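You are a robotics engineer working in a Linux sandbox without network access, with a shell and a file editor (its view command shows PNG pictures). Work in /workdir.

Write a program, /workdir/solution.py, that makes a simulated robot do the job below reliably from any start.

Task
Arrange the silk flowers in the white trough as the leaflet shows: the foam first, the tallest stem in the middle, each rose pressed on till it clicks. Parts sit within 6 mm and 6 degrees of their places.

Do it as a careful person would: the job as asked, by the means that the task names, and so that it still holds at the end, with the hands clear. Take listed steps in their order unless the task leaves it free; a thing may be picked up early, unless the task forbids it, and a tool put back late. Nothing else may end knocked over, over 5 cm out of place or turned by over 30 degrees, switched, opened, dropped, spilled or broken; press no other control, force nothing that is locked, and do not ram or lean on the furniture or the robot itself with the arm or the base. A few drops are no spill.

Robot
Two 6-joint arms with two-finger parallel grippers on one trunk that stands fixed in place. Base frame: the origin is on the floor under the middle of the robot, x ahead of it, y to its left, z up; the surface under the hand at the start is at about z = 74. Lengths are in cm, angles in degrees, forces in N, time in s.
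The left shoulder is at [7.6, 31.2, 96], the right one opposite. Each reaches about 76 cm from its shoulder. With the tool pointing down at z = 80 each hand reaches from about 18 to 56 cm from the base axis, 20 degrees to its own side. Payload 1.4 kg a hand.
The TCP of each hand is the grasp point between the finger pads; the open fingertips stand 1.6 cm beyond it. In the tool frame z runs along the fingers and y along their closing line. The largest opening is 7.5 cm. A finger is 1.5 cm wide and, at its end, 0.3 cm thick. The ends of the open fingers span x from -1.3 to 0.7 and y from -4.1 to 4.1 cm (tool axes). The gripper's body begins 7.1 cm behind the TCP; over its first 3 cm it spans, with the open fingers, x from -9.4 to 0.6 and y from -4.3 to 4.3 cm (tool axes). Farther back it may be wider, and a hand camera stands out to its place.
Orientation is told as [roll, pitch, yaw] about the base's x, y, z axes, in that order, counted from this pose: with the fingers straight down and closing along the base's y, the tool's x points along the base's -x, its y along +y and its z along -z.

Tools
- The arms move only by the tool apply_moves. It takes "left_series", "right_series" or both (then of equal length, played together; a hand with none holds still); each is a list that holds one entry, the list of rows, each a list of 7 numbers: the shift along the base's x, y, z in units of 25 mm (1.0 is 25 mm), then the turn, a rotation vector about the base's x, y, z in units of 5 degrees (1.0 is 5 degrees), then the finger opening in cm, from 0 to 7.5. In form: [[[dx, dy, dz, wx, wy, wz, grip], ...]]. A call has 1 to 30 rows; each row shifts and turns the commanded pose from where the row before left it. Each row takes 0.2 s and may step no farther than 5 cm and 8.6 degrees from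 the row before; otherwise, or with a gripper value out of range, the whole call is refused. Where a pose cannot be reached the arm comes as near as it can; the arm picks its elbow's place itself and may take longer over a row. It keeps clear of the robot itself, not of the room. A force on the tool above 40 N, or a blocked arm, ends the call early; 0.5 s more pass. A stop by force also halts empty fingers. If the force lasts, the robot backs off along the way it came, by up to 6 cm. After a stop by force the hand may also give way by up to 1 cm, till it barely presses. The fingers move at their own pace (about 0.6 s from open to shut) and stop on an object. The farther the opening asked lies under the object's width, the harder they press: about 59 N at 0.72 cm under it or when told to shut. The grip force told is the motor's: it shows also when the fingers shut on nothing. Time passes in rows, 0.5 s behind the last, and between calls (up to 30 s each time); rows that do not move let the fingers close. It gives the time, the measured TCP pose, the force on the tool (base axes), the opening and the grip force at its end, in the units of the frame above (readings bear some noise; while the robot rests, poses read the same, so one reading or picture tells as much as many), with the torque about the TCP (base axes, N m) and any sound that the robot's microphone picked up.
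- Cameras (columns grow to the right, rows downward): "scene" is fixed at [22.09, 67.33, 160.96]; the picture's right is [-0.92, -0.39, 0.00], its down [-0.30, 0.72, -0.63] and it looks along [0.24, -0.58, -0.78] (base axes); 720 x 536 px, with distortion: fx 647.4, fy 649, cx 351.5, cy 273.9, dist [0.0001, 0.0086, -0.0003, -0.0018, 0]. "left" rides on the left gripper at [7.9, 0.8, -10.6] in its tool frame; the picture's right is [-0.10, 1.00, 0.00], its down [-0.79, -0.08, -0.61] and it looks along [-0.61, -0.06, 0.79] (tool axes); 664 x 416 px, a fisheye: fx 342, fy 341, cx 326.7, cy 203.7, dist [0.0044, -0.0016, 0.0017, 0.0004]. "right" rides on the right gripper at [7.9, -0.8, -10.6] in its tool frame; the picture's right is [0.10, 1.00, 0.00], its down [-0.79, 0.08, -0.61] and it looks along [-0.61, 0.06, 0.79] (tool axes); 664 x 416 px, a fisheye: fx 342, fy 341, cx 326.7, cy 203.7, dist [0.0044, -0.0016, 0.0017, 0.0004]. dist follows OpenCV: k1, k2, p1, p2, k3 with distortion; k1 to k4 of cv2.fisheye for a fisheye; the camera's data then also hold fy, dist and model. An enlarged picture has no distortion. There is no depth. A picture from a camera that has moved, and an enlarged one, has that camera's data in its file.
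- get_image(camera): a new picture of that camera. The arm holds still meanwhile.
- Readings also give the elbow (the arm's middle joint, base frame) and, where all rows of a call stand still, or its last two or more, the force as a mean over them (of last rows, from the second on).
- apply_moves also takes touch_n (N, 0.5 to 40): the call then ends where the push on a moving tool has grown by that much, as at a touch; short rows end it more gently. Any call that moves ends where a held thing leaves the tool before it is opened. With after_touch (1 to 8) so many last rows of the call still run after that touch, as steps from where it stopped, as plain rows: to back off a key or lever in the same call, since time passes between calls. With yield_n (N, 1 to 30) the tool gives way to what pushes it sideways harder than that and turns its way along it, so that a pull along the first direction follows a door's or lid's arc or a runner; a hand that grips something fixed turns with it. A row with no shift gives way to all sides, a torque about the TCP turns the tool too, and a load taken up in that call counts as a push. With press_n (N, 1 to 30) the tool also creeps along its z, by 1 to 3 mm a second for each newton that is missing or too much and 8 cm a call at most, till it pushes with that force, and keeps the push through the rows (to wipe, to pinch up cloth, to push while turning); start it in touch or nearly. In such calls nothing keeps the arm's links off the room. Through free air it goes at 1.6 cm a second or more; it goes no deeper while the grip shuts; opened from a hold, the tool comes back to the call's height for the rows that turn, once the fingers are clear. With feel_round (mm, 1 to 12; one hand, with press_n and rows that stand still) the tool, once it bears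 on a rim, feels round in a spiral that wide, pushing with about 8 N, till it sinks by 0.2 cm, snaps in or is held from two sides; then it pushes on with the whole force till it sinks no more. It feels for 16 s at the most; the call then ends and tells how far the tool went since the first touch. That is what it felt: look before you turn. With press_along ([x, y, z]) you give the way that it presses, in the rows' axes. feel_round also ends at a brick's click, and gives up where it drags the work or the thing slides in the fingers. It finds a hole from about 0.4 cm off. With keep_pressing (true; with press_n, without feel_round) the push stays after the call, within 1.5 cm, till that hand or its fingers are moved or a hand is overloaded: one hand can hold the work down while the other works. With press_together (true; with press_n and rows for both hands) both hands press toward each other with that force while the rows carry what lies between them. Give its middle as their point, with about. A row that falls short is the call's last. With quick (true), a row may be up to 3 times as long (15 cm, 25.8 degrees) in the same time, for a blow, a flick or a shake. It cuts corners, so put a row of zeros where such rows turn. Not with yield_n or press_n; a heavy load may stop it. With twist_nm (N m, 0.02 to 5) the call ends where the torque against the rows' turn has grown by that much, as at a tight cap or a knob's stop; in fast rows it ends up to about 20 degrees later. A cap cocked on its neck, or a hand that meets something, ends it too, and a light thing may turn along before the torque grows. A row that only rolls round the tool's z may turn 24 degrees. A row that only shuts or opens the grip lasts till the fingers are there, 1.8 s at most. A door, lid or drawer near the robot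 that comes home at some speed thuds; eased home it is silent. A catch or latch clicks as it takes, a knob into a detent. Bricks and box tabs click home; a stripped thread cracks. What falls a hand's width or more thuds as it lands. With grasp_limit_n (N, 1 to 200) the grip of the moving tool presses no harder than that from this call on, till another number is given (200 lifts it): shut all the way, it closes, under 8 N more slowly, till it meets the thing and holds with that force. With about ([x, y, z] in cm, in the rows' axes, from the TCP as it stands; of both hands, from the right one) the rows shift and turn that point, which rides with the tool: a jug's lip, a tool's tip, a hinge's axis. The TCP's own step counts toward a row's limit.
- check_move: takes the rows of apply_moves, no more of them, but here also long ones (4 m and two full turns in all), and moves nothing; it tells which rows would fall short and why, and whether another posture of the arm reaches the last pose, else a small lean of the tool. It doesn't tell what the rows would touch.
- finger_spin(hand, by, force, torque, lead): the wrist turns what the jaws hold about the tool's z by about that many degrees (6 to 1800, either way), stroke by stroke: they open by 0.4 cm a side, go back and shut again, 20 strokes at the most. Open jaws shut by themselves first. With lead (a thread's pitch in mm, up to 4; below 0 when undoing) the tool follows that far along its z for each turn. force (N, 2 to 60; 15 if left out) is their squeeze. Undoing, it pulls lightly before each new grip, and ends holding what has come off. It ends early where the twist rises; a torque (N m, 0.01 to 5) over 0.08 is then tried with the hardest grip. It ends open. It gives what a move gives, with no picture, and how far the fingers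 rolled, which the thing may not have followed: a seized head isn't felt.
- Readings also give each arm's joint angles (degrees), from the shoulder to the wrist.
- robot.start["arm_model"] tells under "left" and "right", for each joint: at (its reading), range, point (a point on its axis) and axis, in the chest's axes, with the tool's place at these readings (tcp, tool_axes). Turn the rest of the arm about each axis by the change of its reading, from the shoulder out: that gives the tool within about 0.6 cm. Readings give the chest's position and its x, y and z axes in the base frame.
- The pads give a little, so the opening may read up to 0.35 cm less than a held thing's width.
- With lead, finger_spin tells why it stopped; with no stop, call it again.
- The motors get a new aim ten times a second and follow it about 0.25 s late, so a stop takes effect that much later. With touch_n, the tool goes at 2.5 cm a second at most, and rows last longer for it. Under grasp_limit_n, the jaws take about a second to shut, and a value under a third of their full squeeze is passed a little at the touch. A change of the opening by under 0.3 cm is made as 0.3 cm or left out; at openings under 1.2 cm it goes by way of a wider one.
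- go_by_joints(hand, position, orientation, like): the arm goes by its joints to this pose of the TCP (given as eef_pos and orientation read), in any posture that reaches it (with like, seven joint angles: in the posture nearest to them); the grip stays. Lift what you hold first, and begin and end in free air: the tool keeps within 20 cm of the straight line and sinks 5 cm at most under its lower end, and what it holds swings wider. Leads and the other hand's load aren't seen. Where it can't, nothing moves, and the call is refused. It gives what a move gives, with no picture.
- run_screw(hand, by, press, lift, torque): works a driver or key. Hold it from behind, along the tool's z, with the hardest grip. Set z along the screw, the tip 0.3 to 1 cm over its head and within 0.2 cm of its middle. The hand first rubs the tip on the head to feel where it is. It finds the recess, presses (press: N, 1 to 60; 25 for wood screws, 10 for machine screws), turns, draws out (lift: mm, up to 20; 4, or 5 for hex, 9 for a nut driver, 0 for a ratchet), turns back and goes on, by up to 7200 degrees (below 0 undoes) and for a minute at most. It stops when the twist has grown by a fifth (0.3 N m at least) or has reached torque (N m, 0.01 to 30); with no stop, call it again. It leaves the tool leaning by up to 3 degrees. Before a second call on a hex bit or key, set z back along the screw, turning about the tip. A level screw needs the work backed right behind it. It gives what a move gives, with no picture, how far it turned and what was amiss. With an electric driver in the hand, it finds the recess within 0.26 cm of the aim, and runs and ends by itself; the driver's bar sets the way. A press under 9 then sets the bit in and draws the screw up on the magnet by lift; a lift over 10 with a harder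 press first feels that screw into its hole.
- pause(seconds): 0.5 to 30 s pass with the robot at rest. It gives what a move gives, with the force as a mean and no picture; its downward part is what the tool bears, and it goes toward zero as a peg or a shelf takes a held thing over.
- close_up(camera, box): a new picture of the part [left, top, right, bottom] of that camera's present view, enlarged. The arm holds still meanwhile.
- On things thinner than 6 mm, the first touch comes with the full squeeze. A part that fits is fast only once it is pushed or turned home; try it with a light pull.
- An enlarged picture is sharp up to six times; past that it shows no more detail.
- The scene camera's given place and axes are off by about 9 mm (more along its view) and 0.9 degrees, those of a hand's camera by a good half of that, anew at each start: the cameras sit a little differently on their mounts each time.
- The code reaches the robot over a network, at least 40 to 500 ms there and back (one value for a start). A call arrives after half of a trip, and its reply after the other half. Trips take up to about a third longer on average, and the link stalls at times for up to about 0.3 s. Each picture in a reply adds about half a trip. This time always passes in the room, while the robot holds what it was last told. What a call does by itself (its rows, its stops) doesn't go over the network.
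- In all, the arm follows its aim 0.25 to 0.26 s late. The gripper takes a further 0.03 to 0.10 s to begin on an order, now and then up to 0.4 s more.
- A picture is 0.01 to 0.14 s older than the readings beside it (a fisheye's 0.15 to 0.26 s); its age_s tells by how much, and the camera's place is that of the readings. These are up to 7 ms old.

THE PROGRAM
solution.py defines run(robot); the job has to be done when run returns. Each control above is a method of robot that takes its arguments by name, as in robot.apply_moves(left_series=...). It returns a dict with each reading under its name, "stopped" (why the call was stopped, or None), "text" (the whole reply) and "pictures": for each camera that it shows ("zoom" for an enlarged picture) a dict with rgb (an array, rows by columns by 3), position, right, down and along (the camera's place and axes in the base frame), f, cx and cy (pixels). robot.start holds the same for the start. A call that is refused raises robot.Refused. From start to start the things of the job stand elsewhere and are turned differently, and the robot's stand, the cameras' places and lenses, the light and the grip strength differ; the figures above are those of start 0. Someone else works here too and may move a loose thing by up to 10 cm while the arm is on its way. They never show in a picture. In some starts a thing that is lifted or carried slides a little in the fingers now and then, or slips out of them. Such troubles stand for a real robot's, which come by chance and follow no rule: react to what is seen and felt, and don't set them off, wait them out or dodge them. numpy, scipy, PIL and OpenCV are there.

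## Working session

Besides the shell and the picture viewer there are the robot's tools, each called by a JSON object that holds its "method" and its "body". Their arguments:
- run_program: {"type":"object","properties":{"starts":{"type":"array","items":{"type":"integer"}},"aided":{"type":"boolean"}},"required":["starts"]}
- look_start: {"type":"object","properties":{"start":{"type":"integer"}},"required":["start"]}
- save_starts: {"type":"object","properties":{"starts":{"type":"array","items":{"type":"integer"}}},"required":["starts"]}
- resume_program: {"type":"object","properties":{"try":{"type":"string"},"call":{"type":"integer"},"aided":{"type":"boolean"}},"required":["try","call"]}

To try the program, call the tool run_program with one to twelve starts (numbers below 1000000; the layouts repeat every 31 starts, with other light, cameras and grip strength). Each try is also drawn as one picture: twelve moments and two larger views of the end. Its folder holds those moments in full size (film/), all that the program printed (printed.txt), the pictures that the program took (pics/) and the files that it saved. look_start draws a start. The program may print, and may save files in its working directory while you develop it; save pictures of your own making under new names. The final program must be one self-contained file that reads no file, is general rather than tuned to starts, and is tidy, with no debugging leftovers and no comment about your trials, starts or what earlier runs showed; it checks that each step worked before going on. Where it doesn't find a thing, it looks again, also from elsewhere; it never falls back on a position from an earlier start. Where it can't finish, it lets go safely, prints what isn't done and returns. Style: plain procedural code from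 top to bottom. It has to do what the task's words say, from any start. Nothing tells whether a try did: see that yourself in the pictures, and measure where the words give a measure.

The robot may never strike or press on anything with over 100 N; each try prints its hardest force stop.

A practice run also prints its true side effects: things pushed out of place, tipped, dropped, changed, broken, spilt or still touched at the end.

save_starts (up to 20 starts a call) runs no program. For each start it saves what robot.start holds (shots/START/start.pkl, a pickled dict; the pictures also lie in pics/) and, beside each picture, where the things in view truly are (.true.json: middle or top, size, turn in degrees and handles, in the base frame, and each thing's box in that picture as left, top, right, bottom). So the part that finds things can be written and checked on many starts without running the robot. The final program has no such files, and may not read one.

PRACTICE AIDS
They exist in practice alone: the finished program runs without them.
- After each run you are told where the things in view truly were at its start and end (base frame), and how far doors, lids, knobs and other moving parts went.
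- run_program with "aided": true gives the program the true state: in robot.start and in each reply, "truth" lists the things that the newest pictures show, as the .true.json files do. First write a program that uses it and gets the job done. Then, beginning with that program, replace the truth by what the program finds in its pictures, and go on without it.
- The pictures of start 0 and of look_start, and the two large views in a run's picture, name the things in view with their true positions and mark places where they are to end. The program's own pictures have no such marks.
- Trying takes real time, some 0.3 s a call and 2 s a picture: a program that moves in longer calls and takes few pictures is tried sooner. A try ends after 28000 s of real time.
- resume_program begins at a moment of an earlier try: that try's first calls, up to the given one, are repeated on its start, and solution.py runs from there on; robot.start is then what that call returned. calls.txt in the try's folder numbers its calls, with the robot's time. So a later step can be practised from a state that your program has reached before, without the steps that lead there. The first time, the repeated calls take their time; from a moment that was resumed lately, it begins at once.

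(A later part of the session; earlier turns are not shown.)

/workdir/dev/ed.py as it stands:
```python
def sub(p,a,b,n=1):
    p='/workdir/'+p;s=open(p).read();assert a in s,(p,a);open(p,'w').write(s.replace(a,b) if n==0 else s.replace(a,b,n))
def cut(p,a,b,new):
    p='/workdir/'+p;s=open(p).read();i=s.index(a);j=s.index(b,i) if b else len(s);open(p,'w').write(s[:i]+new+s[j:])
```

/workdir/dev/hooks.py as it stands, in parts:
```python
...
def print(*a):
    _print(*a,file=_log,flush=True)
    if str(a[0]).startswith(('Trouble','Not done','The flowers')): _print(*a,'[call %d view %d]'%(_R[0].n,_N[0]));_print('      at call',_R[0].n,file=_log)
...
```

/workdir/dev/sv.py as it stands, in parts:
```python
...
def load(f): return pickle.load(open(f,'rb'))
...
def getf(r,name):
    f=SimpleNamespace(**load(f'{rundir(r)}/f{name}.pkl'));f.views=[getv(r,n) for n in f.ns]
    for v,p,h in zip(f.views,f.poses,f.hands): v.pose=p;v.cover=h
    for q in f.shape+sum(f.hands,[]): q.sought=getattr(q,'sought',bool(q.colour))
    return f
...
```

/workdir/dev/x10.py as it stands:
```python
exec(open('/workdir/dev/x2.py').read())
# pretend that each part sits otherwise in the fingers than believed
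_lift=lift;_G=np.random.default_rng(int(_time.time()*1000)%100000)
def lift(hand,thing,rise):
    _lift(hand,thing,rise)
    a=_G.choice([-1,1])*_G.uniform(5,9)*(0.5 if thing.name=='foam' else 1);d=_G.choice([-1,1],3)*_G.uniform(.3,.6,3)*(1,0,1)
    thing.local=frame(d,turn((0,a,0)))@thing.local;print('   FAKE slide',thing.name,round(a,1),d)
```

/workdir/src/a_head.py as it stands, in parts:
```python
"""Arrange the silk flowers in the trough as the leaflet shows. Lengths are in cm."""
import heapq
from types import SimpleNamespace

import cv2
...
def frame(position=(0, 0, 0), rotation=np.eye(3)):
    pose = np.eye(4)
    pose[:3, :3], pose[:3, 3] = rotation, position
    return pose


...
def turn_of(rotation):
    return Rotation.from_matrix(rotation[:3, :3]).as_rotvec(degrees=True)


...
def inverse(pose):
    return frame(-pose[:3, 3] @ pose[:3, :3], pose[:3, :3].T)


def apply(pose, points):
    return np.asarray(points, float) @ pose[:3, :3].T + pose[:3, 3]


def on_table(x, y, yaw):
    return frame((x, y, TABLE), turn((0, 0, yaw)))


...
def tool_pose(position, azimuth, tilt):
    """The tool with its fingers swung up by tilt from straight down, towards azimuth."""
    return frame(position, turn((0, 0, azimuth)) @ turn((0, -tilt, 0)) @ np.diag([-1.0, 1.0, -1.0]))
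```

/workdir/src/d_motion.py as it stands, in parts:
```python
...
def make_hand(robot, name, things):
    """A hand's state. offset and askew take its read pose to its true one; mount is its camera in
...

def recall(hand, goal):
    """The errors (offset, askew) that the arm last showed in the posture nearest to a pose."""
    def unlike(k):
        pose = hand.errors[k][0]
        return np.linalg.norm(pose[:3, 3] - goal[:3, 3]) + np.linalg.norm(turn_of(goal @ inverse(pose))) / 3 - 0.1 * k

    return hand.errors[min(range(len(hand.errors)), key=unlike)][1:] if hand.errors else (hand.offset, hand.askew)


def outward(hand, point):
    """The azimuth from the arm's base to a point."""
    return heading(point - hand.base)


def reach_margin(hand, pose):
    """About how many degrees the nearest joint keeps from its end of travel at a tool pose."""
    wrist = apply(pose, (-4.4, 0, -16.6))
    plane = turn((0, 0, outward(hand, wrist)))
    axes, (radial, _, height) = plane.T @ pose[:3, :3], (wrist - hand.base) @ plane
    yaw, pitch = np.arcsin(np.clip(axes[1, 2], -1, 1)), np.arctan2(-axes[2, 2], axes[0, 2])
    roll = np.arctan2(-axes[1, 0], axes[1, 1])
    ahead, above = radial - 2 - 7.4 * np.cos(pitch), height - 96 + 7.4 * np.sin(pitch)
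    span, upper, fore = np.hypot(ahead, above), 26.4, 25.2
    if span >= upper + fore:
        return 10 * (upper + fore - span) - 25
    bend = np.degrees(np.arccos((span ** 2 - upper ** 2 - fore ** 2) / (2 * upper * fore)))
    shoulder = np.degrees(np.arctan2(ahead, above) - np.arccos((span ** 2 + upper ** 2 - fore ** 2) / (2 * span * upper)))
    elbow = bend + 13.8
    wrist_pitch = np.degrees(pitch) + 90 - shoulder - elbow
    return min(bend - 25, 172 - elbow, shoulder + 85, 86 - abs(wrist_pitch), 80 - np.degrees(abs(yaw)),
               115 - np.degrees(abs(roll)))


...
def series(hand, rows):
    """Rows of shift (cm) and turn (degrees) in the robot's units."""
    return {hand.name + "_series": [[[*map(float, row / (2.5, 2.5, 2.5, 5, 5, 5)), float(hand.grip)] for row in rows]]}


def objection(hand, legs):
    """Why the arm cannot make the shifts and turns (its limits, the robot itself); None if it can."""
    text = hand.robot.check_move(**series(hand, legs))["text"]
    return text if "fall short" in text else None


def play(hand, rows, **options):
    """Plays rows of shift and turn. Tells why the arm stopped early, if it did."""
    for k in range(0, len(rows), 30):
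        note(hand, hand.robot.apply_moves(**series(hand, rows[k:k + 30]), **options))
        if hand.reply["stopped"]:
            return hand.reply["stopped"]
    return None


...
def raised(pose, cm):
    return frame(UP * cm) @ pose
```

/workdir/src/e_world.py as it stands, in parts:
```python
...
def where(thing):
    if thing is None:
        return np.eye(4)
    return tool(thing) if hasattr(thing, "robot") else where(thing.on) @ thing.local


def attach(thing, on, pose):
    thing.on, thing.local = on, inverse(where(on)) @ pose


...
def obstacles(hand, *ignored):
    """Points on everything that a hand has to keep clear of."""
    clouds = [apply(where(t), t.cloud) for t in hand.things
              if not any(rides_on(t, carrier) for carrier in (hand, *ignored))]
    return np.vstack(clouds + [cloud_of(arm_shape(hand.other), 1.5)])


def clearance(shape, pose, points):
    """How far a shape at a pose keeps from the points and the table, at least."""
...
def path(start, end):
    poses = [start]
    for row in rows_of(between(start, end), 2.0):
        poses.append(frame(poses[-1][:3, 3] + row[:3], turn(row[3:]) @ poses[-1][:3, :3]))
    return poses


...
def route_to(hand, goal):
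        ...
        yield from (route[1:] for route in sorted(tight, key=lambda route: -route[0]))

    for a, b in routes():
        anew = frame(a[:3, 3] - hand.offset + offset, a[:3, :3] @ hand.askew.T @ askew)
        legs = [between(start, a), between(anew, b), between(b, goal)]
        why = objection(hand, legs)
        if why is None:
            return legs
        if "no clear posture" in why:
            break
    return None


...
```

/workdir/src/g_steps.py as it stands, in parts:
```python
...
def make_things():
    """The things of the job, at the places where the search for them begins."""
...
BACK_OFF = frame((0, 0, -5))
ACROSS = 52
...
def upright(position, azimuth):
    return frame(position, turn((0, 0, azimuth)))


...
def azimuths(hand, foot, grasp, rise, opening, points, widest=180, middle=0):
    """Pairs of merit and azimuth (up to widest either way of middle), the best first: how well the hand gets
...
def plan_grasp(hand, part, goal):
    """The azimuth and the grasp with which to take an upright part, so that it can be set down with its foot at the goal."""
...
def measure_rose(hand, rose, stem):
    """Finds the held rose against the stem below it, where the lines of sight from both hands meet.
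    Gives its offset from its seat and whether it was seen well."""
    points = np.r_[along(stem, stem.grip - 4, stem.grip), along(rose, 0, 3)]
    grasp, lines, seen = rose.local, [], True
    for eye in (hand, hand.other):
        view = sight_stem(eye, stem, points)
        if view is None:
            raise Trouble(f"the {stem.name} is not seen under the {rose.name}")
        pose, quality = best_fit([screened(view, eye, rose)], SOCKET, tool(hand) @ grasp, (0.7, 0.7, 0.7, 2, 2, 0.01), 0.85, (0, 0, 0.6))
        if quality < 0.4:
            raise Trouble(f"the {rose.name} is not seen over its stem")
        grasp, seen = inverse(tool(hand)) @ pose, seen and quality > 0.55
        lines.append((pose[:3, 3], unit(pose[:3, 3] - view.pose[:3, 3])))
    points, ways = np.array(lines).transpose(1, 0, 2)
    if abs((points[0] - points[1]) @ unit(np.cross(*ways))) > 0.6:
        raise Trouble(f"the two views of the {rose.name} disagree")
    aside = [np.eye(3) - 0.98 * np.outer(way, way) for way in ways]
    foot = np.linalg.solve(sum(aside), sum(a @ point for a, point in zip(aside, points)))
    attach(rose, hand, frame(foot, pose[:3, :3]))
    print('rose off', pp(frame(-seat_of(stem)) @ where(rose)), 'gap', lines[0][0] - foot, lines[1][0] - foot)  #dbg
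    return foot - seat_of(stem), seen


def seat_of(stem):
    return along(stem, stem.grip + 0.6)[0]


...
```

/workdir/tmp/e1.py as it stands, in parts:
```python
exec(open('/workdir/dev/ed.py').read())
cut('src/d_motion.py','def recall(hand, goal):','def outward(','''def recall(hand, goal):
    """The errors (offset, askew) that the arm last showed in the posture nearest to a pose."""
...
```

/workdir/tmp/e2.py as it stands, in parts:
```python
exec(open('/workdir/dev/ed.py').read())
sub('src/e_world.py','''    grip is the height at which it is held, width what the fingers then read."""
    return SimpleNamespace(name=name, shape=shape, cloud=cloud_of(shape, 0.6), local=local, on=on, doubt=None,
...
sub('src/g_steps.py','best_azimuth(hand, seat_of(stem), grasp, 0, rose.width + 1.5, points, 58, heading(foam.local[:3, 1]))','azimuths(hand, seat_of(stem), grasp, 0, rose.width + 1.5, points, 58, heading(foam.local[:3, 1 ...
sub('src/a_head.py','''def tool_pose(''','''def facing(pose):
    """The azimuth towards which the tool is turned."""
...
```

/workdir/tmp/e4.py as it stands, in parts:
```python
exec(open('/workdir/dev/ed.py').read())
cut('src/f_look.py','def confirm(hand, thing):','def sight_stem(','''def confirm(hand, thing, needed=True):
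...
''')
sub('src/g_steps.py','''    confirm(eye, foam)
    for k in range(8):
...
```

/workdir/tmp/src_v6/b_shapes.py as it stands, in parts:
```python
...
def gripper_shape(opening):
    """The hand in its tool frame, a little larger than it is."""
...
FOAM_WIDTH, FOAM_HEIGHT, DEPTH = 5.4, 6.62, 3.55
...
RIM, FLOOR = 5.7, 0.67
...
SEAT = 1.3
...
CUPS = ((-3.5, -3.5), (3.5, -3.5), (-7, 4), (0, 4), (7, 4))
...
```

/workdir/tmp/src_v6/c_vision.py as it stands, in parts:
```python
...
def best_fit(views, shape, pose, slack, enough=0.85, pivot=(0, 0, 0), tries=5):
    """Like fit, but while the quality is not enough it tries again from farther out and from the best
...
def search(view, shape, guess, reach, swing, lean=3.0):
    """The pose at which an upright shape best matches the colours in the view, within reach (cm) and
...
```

```bash
cd /workdir; awk '/checkpoint 7/{f=1} f' runs/050_start63/log.txt | grep "== step\|FAKE\|rose off\|pressed\|Trouble\|! short\|tight\|^az" | cut -c1-200 | sed -n '1,90p'
```

```text
== step set_rose ['right', 'blue rose', 'short stem', 'foam']
   FAKE slide blue rose 5.8 [ 0.54 -0.    0.49]
az 49.827462273864796
rose off [ 0.49 -0.08  4.85] lean [ 0.9 -0.7] yaw 50.0 gap [ 0.18  0.23 -0.18] [ 0.11 -0.02  0.07]
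rose off [-0.14  0.06  1.39] lean [ 0.7 -0.6] yaw 50.1 gap [ 0.02  0.03 -0.04] [0.02 0.   0.03]
rose off [-0.11  0.02  0.47] lean [ 0.7 -0.5] yaw 50.3 gap [ 0.02  0.03 -0.02] [ 0.03 -0.01 -0.  ]
pressed False 20 [-0.51 -0.33 -0.5  -0.92  1.3  -0.1 ] [ 1.01  0.61 -0.31  2.48 -2.18 -0.2 ] 640.1 [51.1  -4.69 90.21] [2.9, -47.1, 48.5] F [-2.16, -1.75, 19.09] w 3.72 49.9 off [0.49 0.24 0.22] ask [
Trouble: the blue rose does not click.
az 49.856687375488555
rose off [-0.05 -0.05  4.39] lean [ 0.7 -0.4] yaw 50.0 gap [ 0.12  0.15 -0.14] [ 0.06 -0.    0.05]
rose off [-0.17  0.03  1.34] lean [ 0.5 -0.7] yaw 50.1 gap [ 0.03  0.04 -0.04] [ 0.03 -0.01  0.01]
rose off [-0.1   0.04  0.5 ] lean [ 0.6 -0. ] yaw 50.1 gap [ 0.02  0.02 -0.02] [-0.    0.    0.01]
pressed True 9 [-0.28 -0.14 -0.5  -0.41  0.82 -0.07] [ 0.01 -0.06 -1.54 -0.05  0.24 -0.47] 694.1 [50.18 -5.31 88.98] [3.3, -42.0, 47.8] F [-0.68, -1.33, 7.0] w 3.72 50.0 off [0.6  0.08 0.17] ask [ 1.2
== step set_rose ['right', 'blue rose', 'short stem', 'foam']
   FAKE slide blue rose 6.5 [ 0.37 -0.    0.4 ]
az 43.85207161787098
rose off [-0.44 -0.4   4.33] lean [1.1 0.2] yaw 43.9 gap [ 0.17  0.18 -0.09] [ 0.07 -0.03  0.02]
rose off [-0.18  0.12  1.37] lean [1.9 2.2] yaw 44.1 gap [ 0.12  0.14 -0.03] [ 0.06 -0.03 -0.03]
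rose off [ 0.   -0.12  1.38] lean [1.1 1.1] yaw 44.2 gap [ 0.13  0.14 -0.03] [ 0.05 -0.03 -0.03]
rose off [-0.09  0.1   0.53] lean [0.9 0.8] yaw 44.1 gap [ 0.17  0.18 -0.02] [ 0.07 -0.05 -0.06]
pressed False 19 [-0.25 -0.23 -0.5  -0.63  0.68  0.01] [ 0.77  0.52 -0.84  1.69 -2.26 -0.36] 827.2 [50.96 13.54 89.85] [-0.3, -51.1, 44.7] F [-0.77, -0.61, 10.41] w 3.61 50.9 off [0.13 0.01 0.13] ask 
Trouble: the blue rose does not click.
az 44.27411907286368
rose off [-0.32 -0.07  3.76] lean [0.8 0.6] yaw 44.3 gap [ 0.13  0.13 -0.09] [ 0.02 -0.    0.03]
rose off [-0.18  0.15  1.31] lean [1.4 1.3] yaw 44.4 gap [ 0.12  0.13 -0.05] [ 0.03 -0.02 -0.01]
rose off [-0.05  0.04  1.07] lean [0.8 1. ] yaw 44.5 gap [ 0.13  0.15 -0.05] [ 0.06 -0.03 -0.01]
rose off [-0.01  0.02  0.24] lean [1.1 1.2] yaw 44.5 gap [ 0.14  0.16 -0.06] [ 0.09 -0.05 -0.02]
pressed True 11 [-0.19 -0.16 -0.5  -0.5   0.59  0.05] [-0.11 -0.07 -1.27 -0.3   0.4   0.07] 897.2 [50.19 12.96 89.13] [0.8, -46.1, 44.8] F [-2.36, -1.89, 6.4] w 3.61 51.2 off [0.01 0.09 0.09] ask [-0.
== step set_rose ['right', 'white rose', 'medium stem', 'foam']
   FAKE slide white rose 6.5 [ 0.33  0.   -0.33]
az 20.086770909821308
rose off [-0.39  0.71  4.41] lean [ 0.8 -0.8] yaw 20.0 gap [ 0.19  0.08 -0.14] [ 0.07 -0.05  0.05]
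rose off [ 0.04 -0.03  1.36] lean [ 0.3 -0.5] yaw 20.0 gap [ 0.11  0.05 -0.06] [ 0.03 -0.03  0.01]
rose off [-0.05 -0.1   0.48] lean [-0.2 -0.8] yaw 20.1 gap [ 0.03  0.01 -0.01] [ 0.01 -0.01 -0.01]
pressed False 19 [-0.36 -0.24 -0.5  -0.63  0.94  0.08] [ 1.16  0.64 -0.72  1.94 -3.55 -0.64] 1005.9 [51.53  0.01 93.44] [1.3, -49.0, 19.3] F [-1.2, -0.82, 13.37] w 3.69 51.3 off [0.09 0.33 0.28] ask [
Trouble: the white rose does not click.
az 19.85414139060656
rose off [-0.14 -0.02  4.05] lean [ 0.7 -0.6] yaw 19.8 gap [ 0.19  0.07 -0.12] [ 0.06 -0.04  0.04]
rose off [-0.02 -0.07  1.35] lean [ 0.1 -0.4] yaw 19.9 gap [ 0.09  0.03 -0.05] [ 0.02 -0.01  0.02]
rose off [-0.06 -0.05  0.55] lean [ 0.5 -0.5] yaw 19.8 gap [ 0.04  0.02 -0.01] [-0.01  0.01 -0.  ]
pressed True 6 [-0.18 -0.13 -0.5  -0.38  0.6  -0.  ] [-0.09 -0.01 -1.12  0.    0.21 -0.03] 1058.2 [50.35 -0.59 93.06] [1.0, -43.5, 19.8] F [1.36, 1.17, 4.01] w 3.69 50.9 off [0.3  0.27 0.2 ] ask [ 0.7
== step set_rose ['right', 'white rose', 'medium stem', 'foam']
   FAKE slide white rose -5.2 [-0.46  0.    0.57]
   tight routes [-0.8, -0.8, -1.1, -1.1]
   ! short 843 check_move ["right hand : row 3 (row 3: the arm can't take that pose from this posture; short by 0.6 cm and 0.0 degrees; no clear posture from "]
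   tight routes [-0.4, -0.4, -0.8, -0.9]
   ! short 844 check_move ["right hand : row 3 (row 3: the arm can't take that pose from this posture; short by 0.7 cm and 0.0 degrees; no clear posture from "]
   tight routes [-0.7, -0.8, -0.9, -1.3]
   ! short 845 check_move ["right hand : row 3 (row 3: the arm can't take that pose from this posture; short by 0.8 cm and 0.0 degrees; no clear posture from "]
Trouble: the right hand finds no free way.
   tight routes [-0.6, -0.6, -1.2, -1.2]
   ! short 852 check_move ["right hand : row 3 (row 3: the arm can't take that pose from this posture; short by 0.6 cm and 0.0 degrees; no clear posture from "]
   tight routes [-0.3, -0.3, -0.7, -0.8]
   ! short 853 check_move ["right hand : row 3 (row 3: the arm can't take that pose from this posture; short by 0.6 cm and 0.0 degrees; no clear posture from "]
   tight routes [-0.6, -0.6, -1.3, -1.3]
   ! short 854 check_move ["right hand : row 3 (row 3: the arm can't take that pose from this posture; short by 0.8 cm and 0.0 degrees; no clear posture from "]
Trouble: the right hand finds no free way.
   tight routes [-0.5, -0.5, -1.1, -1.1]
   ! short 861 check_move ["right hand : row 3 (row 3: the arm can't take that pose from this posture; short by 0.8 cm and 0.0 degrees; no clear posture from "]
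   tight routes [-0.2, -0.3, -0.7, -0.7]
   ! short 862 check_move ["right hand : row 3 (row 3: the arm can't take that pose from this posture; short by 0.9 cm and 0.0 degrees; no clear posture from "]
   tight routes [-0.5, -0.5, -1.3, -1.3]
   ! short 863 check_move ["right hand : row 3 (row 3: the arm can't take that pose from this posture; short by 0.9 cm and 0.0 degrees; no clear posture from "]
Trouble: the right hand finds no free way.
   tight routes [-0.4, -0.4, -1.0, -1.0]
   ! short 870 check_move ["right hand : row 3 (row 3: the arm can't take that pose from this posture; short by 0.6 cm and 0.0 degrees; no clear posture from "]
   tight routes [-0.2, -0.2, -0.6, -0.7]
   ! short 871 check_move ["right hand : row 3 (row 3: the arm can't take that pose from this posture; short by 0.8 cm and 0.0 degrees; no clear posture from "]
   tight routes [-0.4, -0.4, -1.1, -1.1]
   ! short 872 check_move ["right hand : row 3 (row 3: the arm can't take that pose from this posture; short by 0.8 cm and 0.0 degrees; no clear posture from "]
Trouble: the right hand finds no free way.
   tight routes [-0.2, -0.2, -1.0, -1.0]
   ! short 879 check_move ["right hand : row 3 (row 3: the arm can't take that pose from this posture; short by 0.8 cm and 0.0 degrees; no clear posture from "]
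   tight routes [-0.1, -0.2, -0.6, -0.6]
   ! short 880 check_move ["right hand : row 3 (row 3: the arm can't take that pose from this posture; short by 1.0 cm and 0.0 degrees; no clear posture from "]
   tight routes [-0.2, -0.3, -1.0, -1.0]
   ! short 881 check_move ["right hand : row 3 (row 3: the arm can't take that pose from this posture; short by 1.3 cm and 0.0 degrees; no clear posture from "]
Trouble: the right hand finds no free way.
   tight routes [-0.3, -0.3, -0.9, -0.9]
   ! short 890 apply_moves ["right hand out of reach, approached as far as the arm can: row 1 (row 1: the arm can't take that pose from this posture; short by "]
az 41.25360960576568
rose off [-0.89 -0.27  4.32] lean [-0.3 -1.6] yaw 41.3 gap [ 0.66  0.67 -0.54] [ 0.88 -0.44 -0.22]
rose off [-0.3  -0.06  2.41] lean [ 0.1 -1.8] yaw 41.4 gap [ 0.1   0.09 -0.06] [ 0.03 -0.02 -0.02]
rose off [0.08 0.24 2.3 ] lean [ 0.4 -1.5] yaw 41.5 gap [ 0.06  0.06 -0.04] [ 0.03 -0.02 -0.02]
rose off [0.36 0.3  1.92] lean [ 0.2 -1.1] yaw 41.7 gap [-0.03 -0.03  0.03] [-0.03  0.01  0.01]
rose off [-0.04  0.07  1.28] lean [-0.9 -0.8] yaw 41.7 gap [-0.02 -0.02  0.01] [-0.01  0.01  0.01]
rose off [-0.03  0.02  0.24] lean [0.  0.1] yaw 41.9 gap [-0.01 -0.03  0.09] [-0.04 -0.01 -0.05]
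pressed True 15 [-0.2  -0.18 -0.5  -0.59  0.61  0.03] [ 0.25  0.12 -0.7   0.44 -1.09 -0.1 ] 1289.2 [50.34  8.9  93.13] [1.3, -36.8, 42.1] F [-1.05, -1.13, 13.12] w 3.69 51.0 off [ 0.02  0.64 -0.09] as
== step set_rose ['right', 'pink rose', 'tall stem', 'foam']
   FAKE slide pink rose -5.8 [-0.57  0.    0.59]
```

```bash
cd /workdir; ls shots | tr '\n' ' '; cat > tmp/e5.py <<'E'
exec(open('/workdir/dev/ed.py').read())
cut('src/d_motion.py','def recall(hand, goal):','def outward(','''def recall(hand, goal):
    """The errors (offset, askew) that the arm last showed in the posture nearest to a pose."""
    if not hand.errors:
        return hand.offset, hand.askew
    poses = np.array([pose for pose, _, _ in hand.errors])
    unlike = np.linalg.norm((poses - goal)[:, :3] * (13.5, 13.5, 13.5, 1), axis=(1, 2))
    return hand.errors[np.argmin(unlike - 0.1 * np.arange(len(poses)))][1:]


''')
sub('src/d_motion.py','''    wrist = apply(pose, (-4.4, 0, -16.6))
    plane''','''    offset, askew = recall(hand, pose)
    pose = frame(pose[:3, 3] - offset, pose[:3, :3] @ askew.T)
    wrist = apply(pose, (-4.4, 0, -16.6))
    plane''')
cut('src/d_motion.py','def objection(hand, legs):','def play(','''def objection(hand, legs):
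    """Why the arm cannot make the shifts and turns (its limits, the robot itself); None if it can, or all but."""
    text = hand.robot.check_move(**series(hand, legs))["text"]
    last = re.search(rf"\\(row {len(legs)}: .*?short by ([\\d.]+) cm and ([\\d.]+) degrees", text)
    nearly = last and float(last[1]) < 1.2 and float(last[2]) < 3 and "meet" not in text
    return text if "fall short" in text and not nearly else None


''')
sub('src/a_head.py','import heapq\n','import heapq\nimport re\n')
sub('src/e_world.py','if "no clear posture" in why:','if "(row 3" in why and "no clear posture" in why:')
E
python3 tmp/e5.py
cat > dev/plans.py <<'E'
exec(open('/workdir/dev/sv.py').read())
import json
if len(sys.argv)>1: exec(sys.argv[1])
class Rb: pass
out=[]
for s in sorted(int(d) for d in os.listdir('/workdir/shots') if int(d)<21):
    rb=Rb();rb.start=load(f'/workdir/shots/{s}/start.pkl');T={}
    for f in glob.glob(f'/workdir/shots/{s}/pics/*.true.json'):
        for t in json.load(open(f))['things']: T[t['name']]=t
    trough,foam,ss,rs,stems,roses=make_things();things=[trough,foam,ss,rs,*stems,*roses]
    for t,n in ((trough,'white trough'),(ss,'stem stand'),(rs,'flower head stand')):
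        c=T[n]['centre'];t.local=on_table(c[0],c[1],T[n]['yaw'])
    for t,d in ((ss,(-0.5,0)),(rs,(0,0))): pass
    foam.local=raised(trough.local,FLOOR)
    L,R=make_hand(rb,'left',things),make_hand(rb,'right',things);L.other,R.other=R,L
    for h in (L,R):
        h.read=tool_pose(h.base+(26,0,106),0,35);h.reply=dict(h.reply);h.reply[h.name+'_elbow']=h.base+(0,0,120)
    for r,c in zip(roses,(0,3,2,4,1)): r.local=frame((*CUPS[c],SEAT))
    holes=(0,4.6,-4.6,9.2,-9.2,13.2,-13.2);row=[]
    for k in (0,1,2,3,4,7,8,9,10,11,5,6):
        if k<7:
            h,p=L,stems[k];depth=DEPTH-.15 if k<5 else 1.6;goal=apply(foam.local,(holes[k],0,FOAM_HEIGHT-depth));rise,wide=depth+2.5,180
        else:
            h,p=R,roses[k-7];st=stems[(3,4,1,2,0)[k-7]];goal=seat_of(st);rise,wide=3.5,ACROSS
        az,g=plan_grasp(h,p,goal);pts=obstacles(h,p);a=upright(where(p)[:3,3],az)@g
        az2=azimuths(h,goal,g,rise,p.width+1,pts,wide)[0][1];b=upright(goal,az2)@g
        row.append((np.degrees(np.arccos(-g[2,2])),az-outward(h,a[:3,3]),min(reach_margin(h,q) for q in (a,raised(a,4.8),a@BACK_OFF)),clearance(gripper_shape(p.width+2),a,pts),
                    az2-outward(h,goal),min(reach_margin(h,q) for q in (b,raised(b,rise))),clearance(gripper_shape(p.width+1),b,pts)))
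        if k<7: attach(p,foam,foam.local@frame((holes[k],0,FOAM_HEIGHT-DEPTH)))
        else: attach(p,st,frame(goal))
    out.append(row)
A=np.array(out);print(A.shape)
np.set_printoptions(precision=1)
for j,n in enumerate('tall m+ m- s+ s- b+ b- w+ w- pink sp+ sp-'.split()):
    print(f'{n:5s} tilt',np.percentile(A[:,j,0],[0,50,100]),'here: |sw|',np.percentile(abs(A[:,j,1]),[50,100]).round(),'reach',np.percentile(A[:,j,2],[0,50]).round(),'clear',np.percentile(A[:,j,3],[0,50]),' there: sw',np.percentile(A[:,j,4],[0,50,100]).round(),'reach',np.percentile(A[:,j,5],[0,50]).round(),'clear',np.percentile(A[:,j,6],[0,50]))
E
time python3 dev/plans.py
```

```text
0 1 10 11 12 13 14 15 16 17 18 19 2 20 3 4 5 6 7 8 9 Traceback (most recent call last):
  File "/workdir/dev/plans.py", line 1, in <module>
    exec(open('/workdir/dev/sv.py').read())
    ~~~~^^^^^^^^^^^^^^^^^^^^^^^^^^^^^^^^^^^
  File "<string>", line 42, in <module>
IndexError: list index out of range

real	0m0.768s
user	0m0.726s
sys	0m0.095s
```

```bash
cd /workdir; sed -i "1s#.*#import sys;sys.path.insert(0,'/workdir/dev');exec(open('/workdir/dev/sv.py').read().split(\"if __name__\")[0])#" dev/plans.py; time python3 dev/plans.py
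```

```text
(21, 12, 7)
tall  tilt [35. 35. 35.] here: |sw| [0. 0.] reach [18. 38.] clear [4.  4.9]  there: sw [0. 0. 0.] reach [22. 25.] clear [5. 5.]
m+    tilt [55. 55. 55.] here: |sw| [ 7. 21.] reach [34. 49.] clear [1.5 2.2]  there: sw [35. 49. 56.] reach [18. 34.] clear [1.3 1.6]
m-    tilt [40. 50. 55.] here: |sw| [ 0. 14.] reach [46. 51.] clear [1.5 1.9]  there: sw [-42.   0.   0.] reach [38. 60.] clear [1.5 1.5]
s+    tilt [40. 55. 55.] here: |sw| [49. 70.] reach [23. 33.] clear [1.1 1.3]  there: sw [49. 49. 56.] reach [12. 27.] clear [1.  1.5]
s-    tilt [35. 40. 50.] here: |sw| [21. 70.] reach [31. 54.] clear [1.2 1.4]  there: sw [-56. -49.   0.] reach [37. 44.] clear [1.  1.6]
b+    tilt [40. 40. 40.] here: |sw| [14. 35.] reach [20. 39.] clear [1.3 1.5]  there: sw [ 0. 21. 21.] reach [43. 47.] clear [0.9 1.3]
b-    tilt [45. 55. 55.] here: |sw| [21. 28.] reach [32. 43.] clear [1.3 1.4]  there: sw [-42. -42.   7.] reach [3. 7.] clear [0.2 0.8]
w+    tilt [40. 40. 50.] here: |sw| [0. 7.] reach [36. 50.] clear [0.9 1. ]  there: sw [ 0. 14. 14.] reach [29. 33.] clear [0.9 1.2]
w-    tilt [40. 40. 55.] here: |sw| [ 7. 28.] reach [16. 51.] clear [0.8 0.9]  there: sw [-42.   7.   7.] reach [5. 5.] clear [0.6 0.6]
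pink  tilt [40. 45. 50.] here: |sw| [ 0. 28.] reach [13. 35.] clear [1.4 1.5]  there: sw [ 0. 14. 14.] reach [11. 23.] clear [0.9 1.5]
sp+   tilt [40. 45. 50.] here: |sw| [0. 0.] reach [27. 37.] clear [5. 5.]  there: sw [-28.  -7.  21.] reach [12. 22.] clear [0.6 0.7]
sp-   tilt [35. 35. 40.] here: |sw| [0. 0.] reach [36. 56.] clear [5. 5.]  there: sw [-56.  70.  70.] reach [13. 14.] clear [0.8 1. ]
real	7m31.721s
user	7m31.243s
sys	0m0.488s
```

```bash
cd /workdir; python3 - <<'E'
import json,glob
for s in range(21):
    T={}
    for f in glob.glob(f'shots/{s}/pics/*.true.json'):
        for t in json.load(open(f))['things']: T[t['name']]=t
    print(s,*[f"{T[n]['centre'][:2]} {T[n]['yaw']:.0f} |" for n in ('white trough','foam block','stem stand','flower head stand')])
E
grep -h "rose off" runs/049*/log.txt | awk '{gsub(/[\[\]]/," "); if ($5<0.7) print sqrt($7*$7+$8*$8)}' | sort -n | awk '{a[NR]=$1} END{print NR,a[int(NR/2)],a[int(NR*.9)],a[NR]}'; cat dev/refit.py | head -30
```

```text
0 [50.7, 4.6] -91 | [36.7, 4.1] -90 | [53.6, 37.0] -105 | [44.7, -31.8] -73 |
1 [49.7, 4.1] -90 | [36.5, 6.8] -94 | [48.8, 39.9] -68 | [52.1, -30.6] -106 |
2 [49.2, 3.1] -73 | [36.7, 4.1] -90 | [52.3, 35.3] -80 | [53.3, -31.4] -115 |
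3 [49.7, 4.1] -90 | [36.7, 4.1] -90 | [45.0, 36.1] -70 | [45.5, -28.7] -116 |
4 [49.7, 4.1] -90 | [37.5, -0.4] -92 | [46.7, 38.8] -95 | [48.1, -32.0] -66 |
5 [49.1, 4.4] -74 | [36.7, 4.1] -90 | [50.8, 37.3] -109 | [51.7, -29.0] -68 |
6 [50.4, 4.6] -92 | [36.8, -6.3] -96 | [52.8, 37.6] -109 | [44.4, -32.0] -118 |
7 [49.7, 4.1] -90 | [36.6, 3.1] -90 | [48.0, 35.3] -100 | [58.2, -27.5] -70 |
8 [49.7, 4.1] -90 | [36.9, 1.7] -94 | [51.6, 36.7] -64 | [53.5, -29.6] -121 |
9 [49.7, 4.1] -90 | [36.8, 2.0] -93 | [51.5, 36.0] -92 | [51.6, -30.6] -64 |
10 [49.7, 4.1] -90 | [36.7, 4.1] -90 | [51.2, 36.7] -94 | [50.1, -27.9] -118 |
11 [49.7, 4.1] -90 | [36.7, 5.6] -93 | [55.2, 38.1] -84 | [49.2, -30.5] -99 |
12 [49.7, 4.1] -90 | [36.7, 5.4] -86 | [50.1, 40.6] -122 | [54.4, -31.0] -98 |
13 [49.7, 4.1] -90 | [36.8, 3.3] -94 | [55.2, 34.3] -106 | [53.8, -26.3] -106 |
14 [49.7, 4.1] -90 | [38.3, -1.8] -86 | [54.7, 34.8] -106 | [52.3, -30.4] -84 |
15 [49.7, 4.1] -90 | [36.6, 6.0] -89 | [53.1, 37.9] -103 | [49.7, -31.6] -118 |
16 [49.7, 4.1] -90 | [36.3, 2.2] -88 | [52.3, 39.5] -91 | [45.5, -30.7] -120 |
17 [49.7, 4.1] -90 | [36.9, 7.4] -86 | [49.3, 37.9] -104 | [55.8, -28.9] -111 |
18 [49.7, 4.1] -90 | [36.7, 4.1] -90 | [53.5, 37.3] -102 | [48.9, -29.2] -92 |
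19 [49.7, 4.1] -90 | [37.5, -2.8] -91 | [47.0, 40.2] -84 | [54.8, -30.2] -85 |
20 [47.5, 3.2] -102 | [36.7, 4.1] -90 | [51.7, 40.4] -108 | [47.0, -30.8] -96 |
40 0.8544 2.20227 2.75862
# refit.py cols scale RUN/START:name ...   refits with the present code and draws
exec(open('/workdir/dev/sv.py').read().split("if __name__")[0])
ims=[];labels=[]
for a in sys.argv[3:]:
    r,names=a.split(':');r=r.replace('/','_start')
    for name in names.split(','):
        f=getf(r,name);sh=SPRIG if len(f.shape)==2 else f.shape
        k=dict(f.k);k.pop('tries',None) if k.get('tries',1) else None
        pose,q=best_fit(f.views,sh,f.guess,np.array(f.slack,float),*f.a,**k)
        print(a,name,'%.2f %.2f'%(f.q,q),(inverse(f.guess)@pose)[:3,3],turn_of(inverse(f.guess)@pose))
        for v in f.views:
            ims.append(overlay(v,[placed(pose,sh)])[::-1,::-1].copy());labels.append(f'{r[1:3]}/{r[9:]} {name} {q:.2f}')
montage(ims,int(sys.argv[1]),sc=float(sys.argv[2]),labels=labels)
```

```bash
cd /workdir; cat > tmp/t3.py <<'E'
import sys;exec(open('/workdir/dev/sv.py').read().split("if __name__")[0])
np.set_printoptions(precision=1)
for r,lim in (('050_start63',14),('049_start46',14),('048_start38',14)):
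    n=0;print(r)
    for p in sorted(glob.glob(f'/workdir/runs/{r}/f[0-9]*.pkl')):
        d=load(p)
        if len(d['shape'])==3 and d['shape'][0].colour=='green':
            f=getf(r,os.path.basename(p)[1:-4]);o=[]
            for s in (2,4,10):
                pose,q=best_fit(f.views,f.shape,f.guess,(.7,.7,.7,s,s,.01),*f.a);o.append(f'{turn_of(inverse(f.guess)@pose)[:2]} q{q:.2f}')
            print('  ',os.path.basename(p),f.views[0].hand,*o);n+=1
            if n>=lim: break
E
python3 tmp/t3.py
```

```text
050_start63
   f070_1.pkl right [-0.4 -0. ] q0.96 [-1.1 -0. ] q0.95 [-2.   0.1] q0.95
   f071_1.pkl left [ 0.1 -0.3] q1.00 [ 0.5 -1.3] q1.00 [ 1.2 -3.8] q1.00
   f072_1.pkl right [-0.4 -0. ] q0.99 [-1.2 -0.1] q0.99 [-2.2 -0.4] q1.00
   f073_1.pkl left [ 0.1 -0.4] q1.00 [ 0.6 -1.6] q1.00 [ 1.5 -3.9] q1.00
   f074_1.pkl right [-0.3 -0.1] q0.97 [-0.9 -0.2] q0.97 [-1.4 -0.6] q0.97
   f075_1.pkl left [ 0.1 -0.4] q1.00 [ 0.4 -1.6] q1.00 [ 1.1 -4.1] q1.00
   f078_1.pkl right [-0.2  0. ] q1.00 [-0.5  0.1] q1.00 [-0.9  0.2] q1.00
   f079_1.pkl left [ 0.1 -0.3] q1.00 [ 0.4 -1.2] q1.00 [ 0.9 -2.7] q1.00
   f080_1.pkl right [-0.1 -0. ] q0.97 [-0.3 -0.1] q0.97 [-0.6 -0.3] q0.97
   f081_1.pkl left [ 0.1 -0.4] q1.00 [ 0.5 -1.4] q1.00 [ 1.5 -3. ] q1.00
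   f082_1.pkl right [-0.2  0. ] q0.99 [-0.4  0.1] q0.99 [-0.9  0.3] q0.99
   f083_1.pkl left [ 0.1 -0.5] q1.00 [ 0.5 -1.5] q1.00 [ 0.7 -3.1] q1.00
   f095_1.pkl right [-0.2 -0.1] q0.99 [-0.4 -0.3] q0.98 [-0.4 -1.1] q0.98
   f096_1.pkl left [ 0.2 -0.3] q1.00 [ 0.6 -1.4] q1.00 [ 1.6 -5.2] q1.00
049_start46
   f071_1.pkl right [0.  0.1] q0.99 [0.  0.4] q0.99 [-0.2  2.4] q0.98
   f072_1.pkl left [0. 0.] q0.90 [0.1 0.1] q0.91 [0.4 0.4] q0.91
   f073_1.pkl right [0.1 0.1] q0.91 [0.2 0.5] q0.91 [0.4 2.6] q0.92
   f074_1.pkl left [ 0.1 -0. ] q0.96 [ 0.2 -0. ] q0.96 [1.  0.2] q0.95
   f075_1.pkl right [-0.  0.] q0.91 [-0.   0.1] q0.91 [-0.1  0.3] q0.91
   f076_1.pkl left [ 0.1 -0.1] q1.00 [ 0.3 -0.3] q1.00 [ 0.8 -0.3] q1.00
   f086_1.pkl right [-0.5  0.1] q0.95 [-1.   0.3] q0.95 [-1.5  1.3] q0.95
   f087_1.pkl left [ 0.2 -0.3] q1.00 [ 0.5 -0.8] q1.00 [ 0.9 -1.7] q1.00
   f088_1.pkl right [-0.4  0.1] q0.98 [-0.8  0.3] q0.99 [-1.3  1.1] q0.99
   f089_1.pkl left [ 0.2 -0.2] q1.00 [ 0.6 -0.7] q1.00 [ 1.4 -1.3] q1.00
   f090_1.pkl right [-0.2  0. ] q0.96 [-0.3  0.2] q0.97 [-0.5  0.8] q0.97
   f091_1.pkl left [ 0.2 -0.3] q1.00 [ 0.6 -0.7] q1.00 [ 1.4 -1. ] q1.00
   f101_1.pkl right [-0.5  0. ] q0.99 [-2.1  0.2] q0.99 [-4.9  1.9] q0.98
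   f102_1.pkl left [-0.1  0.1] q0.97 [-0.2  0.2] q0.97 [-0.8  0.3] q0.97
048_start38
   f072_1.pkl right [ 0.2 -0. ] q0.94 [ 1.1 -0.1] q0.94 [7.9 2.5] q1.00
   f073_1.pkl left [ 0.1 -0.1] q1.00 [ 0.5 -0.5] q1.00 [ 3.3 -1.1] q1.00
   f074_1.pkl right [ 0.4 -0. ] q0.92 [1.5 0.1] q0.91 [8.  1.7] q1.00
   f075_1.pkl left [ 0.2 -0.2] q1.00 [ 0.6 -0.8] q1.00 [ 2.9 -1.5] q1.00
   f076_1.pkl right [0.2 0. ] q0.94 [0.4 0.1] q0.95 [1.4 0.2] q0.87
   f077_1.pkl left [ 0.1 -0.1] q1.00 [ 0.3 -0.2] q1.00 [ 2.3 -0.6] q1.00
   f092_1.pkl right [0.5 0. ] q1.00 [2.1 0.1] q1.00 [6.7 2.9] q1.00
   f093_1.pkl left [ 0.1 -0. ] q1.00 [ 0.5 -0.1] q1.00 [2.5 0.2] q1.00
   f094_1.pkl right [ 0.5 -0. ] q1.00 [2.  0.1] q1.00 [6.3 2.4] q1.00
   f095_1.pkl left [ 0.2 -0.1] q1.00 [ 0.6 -0.3] q1.00 [ 3.1 -0. ] q1.00
   f096_1.pkl right [0.3 0. ] q0.98 [1.1 0.1] q1.00 [4.8 0. ] q0.99
   f097_1.pkl left [ 0.1 -0.2] q1.00 [ 0.5 -0.5] q1.00 [ 2.3 -0.7] q1.00
   f112_1.pkl right [0.3 0.1] q0.96 [1.2 0.4] q0.97 [3.3 2.6] q0.97
   f113_1.pkl left [ 0.1 -0.3] q1.00 [ 0.6 -0.9] q1.00 [ 2.1 -2. ] q1.00
```

```bash
cd /workdir; python3 - <<'E'
exec(open('/workdir/dev/ed.py').read())
sub('src/g_steps.py','(0.7, 0.7, 0.7, 2, 2, 0.01)','(0.7, 0.7, 0.7, 7, 7, 0.01)')
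E
python3 dev/build.py dev/x10.py
```

```text
(no output)
```

{"method": "run_program", "body": {"starts": [62,63,38,64]}}

```text
start 62: the program ran to its end; ended at 505 s after 383 calls; force stops 0; side effects: none; picture: runs/051_start62/film.png
truly, at the start (base frame, cm): white trough middle [50.7, 4.6, 76.9], turned -91.0 degrees; foam block middle [36.7, 4.1, 77.3], turned -90.0 degrees; short stem middle [54.1, 40.8, 80.7], turned -105.0 degrees; medium stem middle [59.7, 43.1, 82.5], turned -106.0 degrees; tall stem middle [56.2, 28.5, 84.3], turned -106.0 degrees; medium stem middle [58.1, 35.8, 82.5], turned -106.0 degrees; short stem middle [52.1, 33.6, 80.7], turned -105.0 degrees; leaf sprig middle [50.5, 45.8, 81.8], turned -105.0 degrees; leaf sprig middle [46.5, 31.4, 81.8], turned -105.0 degrees; blue silk rose middle [42.4, -36.1, 77.4], turned -73.0 degrees; white silk rose middle [50.6, -37.3, 77.4], turned -73.0 degrees; pink silk rose middle [40.3, -29.4, 77.4], turned -73.0 degrees; white silk rose middle [46.5, -23.9, 77.4], turned -73.0 degrees; blue silk rose middle [48.5, -30.6, 77.4], turned -73.0 degrees; flower head stand middle [44.7, -31.8, 75.1], turned -73.0 degrees; stem stand middle [53.6, 37.0, 76.1], turned -105.0 degrees
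truly, at the end (base frame, cm): white trough middle [50.7, 4.6, 76.9], turned -91.0 degrees; foam block middle [50.8, 4.5, 78.0], turned -91.0 degrees; short stem middle [54.1, 40.8, 80.7], turned -106.0 degrees; medium stem middle [50.9, 9.0, 84.9], turned -145.0 degrees; tall stem middle [51.0, 4.5, 86.7], turned -134.0 degrees; medium stem middle [50.7, -0.1, 84.9], turned -85.0 degrees; short stem middle [52.6, 37.7, 75.9], turned 43.0 degrees; leaf sprig middle [50.5, 45.8, 81.8], turned -106.0 degrees; leaf sprig middle [46.4, 31.4, 81.8], turned -106.0 degrees; blue silk rose middle [42.4, -36.1, 77.4], turned -73.0 degrees; white silk rose middle [50.6, -37.3, 77.4], turned -73.0 degrees; pink silk rose middle [40.3, -29.4, 77.4], turned -73.0 degrees; white silk rose middle [46.5, -23.9, 77.4], turned -73.0 degrees; blue silk rose middle [48.5, -30.6, 77.4], turned -73.0 degrees; flower head stand middle [44.7, -31.8, 75.1], turned -73.0 degrees; stem stand middle [53.5, 37.0, 76.1], turned -106.0 degrees
Trouble: the short stem is not seen over the foam. [call 288 view 48]
Trouble: the short stem is not seen over the foam. [call 304 view 51]
Trouble: the short stem is not seen over the foam. [call 320 view 54]
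Trouble: the short stem is not seen over the foam. [call 336 view 57]
Trouble: the right hand finds no place to look from. [call 342 view 58]
Trouble: the short stem is not seen over the foam. [call 358 view 61]
Not done: short stem, short stem, blue rose, blue rose, white rose, white rose, pink rose, check of the roses, leaf sprig, leaf sprig, check of the roses. [call 383 view 61]

start 63: the program ran to its end; ended at 1692 s after 1248 calls; force stops 0; side effects: none; picture: runs/051_start63/film.png
truly, at the start (base frame, cm): white trough middle [49.7, 4.1, 76.9], turned -90.0 degrees; foam block middle [36.5, 6.8, 77.3], turned -94.0 degrees; short stem middle [46.9, 43.2, 80.7], turned -68.0 degrees; medium stem middle [49.9, 48.5, 82.5], turned -68.0 degrees; tall stem middle [56.0, 34.7, 84.3], turned -68.0 degrees; medium stem middle [53.1, 41.7, 82.5], turned -68.0 degrees; short stem middle [49.7, 36.3, 80.7], turned -68.0 degrees; leaf sprig middle [40.9, 45.0, 81.8], turned -68.0 degrees; leaf sprig middle [46.5, 31.1, 81.8], turned -68.0 degrees; blue silk rose middle [47.8, -33.0, 77.4], turned -106.0 degrees; white silk rose middle [54.0, -38.4, 77.4], turned -106.0 degrees; pink silk rose middle [49.8, -26.2, 77.4], turned -106.0 degrees; white silk rose middle [57.9, -24.9, 77.4], turned -106.0 degrees; blue silk rose middle [56.0, -31.7, 77.4], turned -106.0 degrees; stem stand middle [48.8, 40.0, 76.1], turned -68.0 degrees; flower head stand middle [52.1, -30.6, 75.1], turned -106.0 degrees
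truly, at the end (base frame, cm): white trough middle [49.7, 4.1, 76.9], turned -90.0 degrees; foam block middle [49.7, 4.1, 78.0], turned -90.0 degrees; short stem middle [49.7, 13.3, 83.1], turned -153.0 degrees; medium stem middle [49.8, 8.7, 84.9], turned -111.0 degrees; tall stem middle [49.8, 4.2, 86.7], turned -99.0 degrees; medium stem middle [49.7, -0.4, 84.9], turned -62.0 degrees; short stem middle [49.7, -5.0, 83.1], turned -57.0 degrees; leaf sprig middle [49.7, 17.5, 84.2], turned -44.0 degrees; leaf sprig middle [49.8, -9.1, 84.1], turned -131.0 degrees; blue silk rose middle [49.7, 13.3, 89.6], turned -100.0 degrees; white silk rose middle [49.8, 8.7, 93.2], turned -47.0 degrees; pink silk rose middle [49.8, 4.2, 96.8], turned -70.0 degrees; white silk rose middle [49.7, -0.4, 93.2], turned -98.0 degrees; blue silk rose middle [49.7, -5.0, 89.6], turned -37.0 degrees; stem stand middle [48.7, 40.0, 76.1], turned -68.0 degrees; flower head stand middle [52.0, -30.5, 75.1], turned -106.0 degrees
The flowers are arranged. [call 1248 view 215]

start 38: the program ran to its end; ended at 327 s after 270 calls; force stops 0; side effects: none; picture: runs/051_start38/film.png
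truly, at the start (base frame, cm): white trough middle [49.7, 4.1, 76.9], turned -90.0 degrees; foam block middle [36.6, 3.1, 77.3], turned -90.0 degrees; short stem middle [48.1, 39.1, 80.7], turned -100.0 degrees; medium stem middle [53.5, 42.0, 82.5], turned -100.0 degrees; tall stem middle [51.4, 27.1, 84.3], turned -100.0 degrees; medium stem middle [52.6, 34.5, 82.5], turned -100.0 degrees; short stem middle [46.9, 31.7, 80.7], turned -100.0 degrees; leaf sprig middle [44.0, 43.8, 81.8], turned -100.0 degrees; leaf sprig middle [41.5, 29.0, 81.8], turned -100.0 degrees; blue silk rose middle [56.1, -32.0, 77.4], turned -70.0 degrees; white silk rose middle [64.3, -32.7, 77.4], turned -70.0 degrees; pink silk rose middle [53.7, -25.4, 77.4], turned -70.0 degrees; white silk rose middle [59.6, -19.5, 77.4], turned -70.0 degrees; blue silk rose middle [61.9, -26.1, 77.4], turned -70.0 degrees; stem stand middle [48.0, 35.3, 76.1], turned -100.0 degrees; flower head stand middle [58.2, -27.5, 75.1], turned -70.0 degrees
truly, at the end (base frame, cm): white trough middle [49.7, 4.1, 76.9], turned -90.0 degrees; foam block middle [49.8, 4.1, 78.0], turned -90.0 degrees; short stem middle [48.1, 39.1, 80.7], turned -100.0 degrees; medium stem middle [53.5, 42.0, 82.5], turned -100.0 degrees; tall stem middle [50.0, 4.0, 86.7], turned -121.0 degrees; medium stem middle [59.5, 36.8, 75.3], turned 71.0 degrees; short stem middle [46.9, 31.7, 80.7], turned -100.0 degrees; leaf sprig middle [44.0, 43.8, 81.8], turned -100.0 degrees; leaf sprig middle [41.5, 29.0, 81.8], turned -100.0 degrees; blue silk rose middle [56.1, -32.0, 77.4], turned -70.0 degrees; white silk rose middle [64.3, -32.7, 77.4], turned -70.0 degrees; pink silk rose middle [53.7, -25.4, 77.4], turned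 -70.0 degrees; white silk rose middle [59.6, -19.5, 77.4], turned -70.0 degrees; blue silk rose middle [61.9, -26.1, 77.4], turned -70.0 degrees; stem stand middle [48.0, 35.3, 76.1], turned -100.0 degrees; flower head stand middle [58.2, -27.5, 75.1], turned -70.0 degrees
Trouble: the medium stem is not seen over the foam. [call 182 view 32]
Trouble: the medium stem is not seen over the foam. [call 198 view 35]
Trouble: the medium stem is not seen over the foam. [call 214 view 38]
Trouble: the medium stem is not seen over the foam. [call 230 view 41]
Trouble: the right hand finds no place to look from. [call 233 view 41]
Trouble: the medium stem is not seen over the foam. [call 247 view 44]
Not done: medium stem, medium stem, short stem, short stem, blue rose, blue rose, white rose, white rose, pink rose, check of the roses, leaf sprig, leaf sprig, check of the roses. [call 270 view 44]

start 64: the program ran to its end; ended at 1298 s after 1064 calls; force stops 0; side effects: none; picture: runs/051_start64/film.png
truly, at the start (base frame, cm): white trough middle [49.2, 3.1, 76.9], turned -73.0 degrees; foam block middle [36.7, 4.1, 77.3], turned -90.0 degrees; short stem middle [51.1, 38.9, 80.7], turned -80.0 degrees; medium stem middle [55.2, 43.4, 82.5], turned -80.0 degrees; tall stem middle [58.3, 28.7, 84.3], turned -80.0 degrees; medium stem middle [56.9, 36.1, 82.5], turned -80.0 degrees; short stem middle [52.4, 31.5, 80.7], turned -80.0 degrees; leaf sprig middle [45.7, 41.9, 81.8], turned -80.0 degrees; leaf sprig middle [48.3, 27.1, 81.8], turned -80.0 degrees; blue silk rose middle [48.6, -33.1, 77.4], turned -115.0 degrees; white silk rose middle [53.9, -39.4, 77.4], turned -115.0 degrees; pink silk rose middle [51.6, -26.7, 77.4], turned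 -115.0 degrees; white silk rose middle [59.9, -26.8, 77.4], turned -115.0 degrees; blue silk rose middle [56.9, -33.1, 77.4], turned -115.0 degrees; flower head stand middle [53.3, -31.4, 75.1], turned -115.0 degrees; stem stand middle [52.3, 35.3, 76.1], turned -80.0 degrees
truly, at the end (base frame, cm): white trough middle [49.2, 3.1, 76.9], turned -73.0 degrees; foam block middle [49.2, 3.0, 78.0], turned -73.0 degrees; short stem middle [46.6, 11.8, 83.1], turned -154.0 degrees; medium stem middle [47.9, 7.4, 84.9], turned -118.0 degrees; tall stem middle [49.3, 3.0, 86.7], turned -107.0 degrees; medium stem middle [50.6, -1.4, 84.9], turned -83.0 degrees; short stem middle [51.9, -5.8, 83.1], turned -35.0 degrees; leaf sprig middle [45.7, 41.9, 81.8], turned -80.0 degrees; leaf sprig middle [52.4, 24.1, 75.6], turned 43.0 degrees; blue silk rose middle [46.6, 11.8, 89.6], turned -97.0 degrees; white silk rose middle [47.8, 7.5, 93.2], turned -54.0 degrees; pink silk rose middle [49.3, 3.0, 96.8], turned -81.0 degrees; white silk rose middle [50.6, -1.4, 93.2], turned -89.0 degrees; blue silk rose middle [51.9, -5.8, 89.6], turned -61.0 degrees; flower head stand middle [52.9, -31.4, 75.1], turned -116.0 degrees; stem stand middle [52.3, 35.3, 76.1], turned -80.0 degrees
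Trouble: the medium stem is not seen over the foam. [call 166 view 32]
Trouble: the foam is not where it was. [call 540 view 90]
Trouble: the foam is not seen well enough. [call 562 view 95]
Trouble: the left hand finds no free way. [call 1011 view 180]
Trouble: the left hand finds no free way. [call 1017 view 181]
Trouble: the left hand finds no free way. [call 1023 view 182]
Trouble: the left hand finds no free way. [call 1029 view 183]
Trouble: the left hand finds no free way. [call 1035 view 184]
Trouble: the left hand finds no free way. [call 1041 view 185]
Not done: leaf sprig, leaf sprig, check of the roses. [call 1064 view 185]
```

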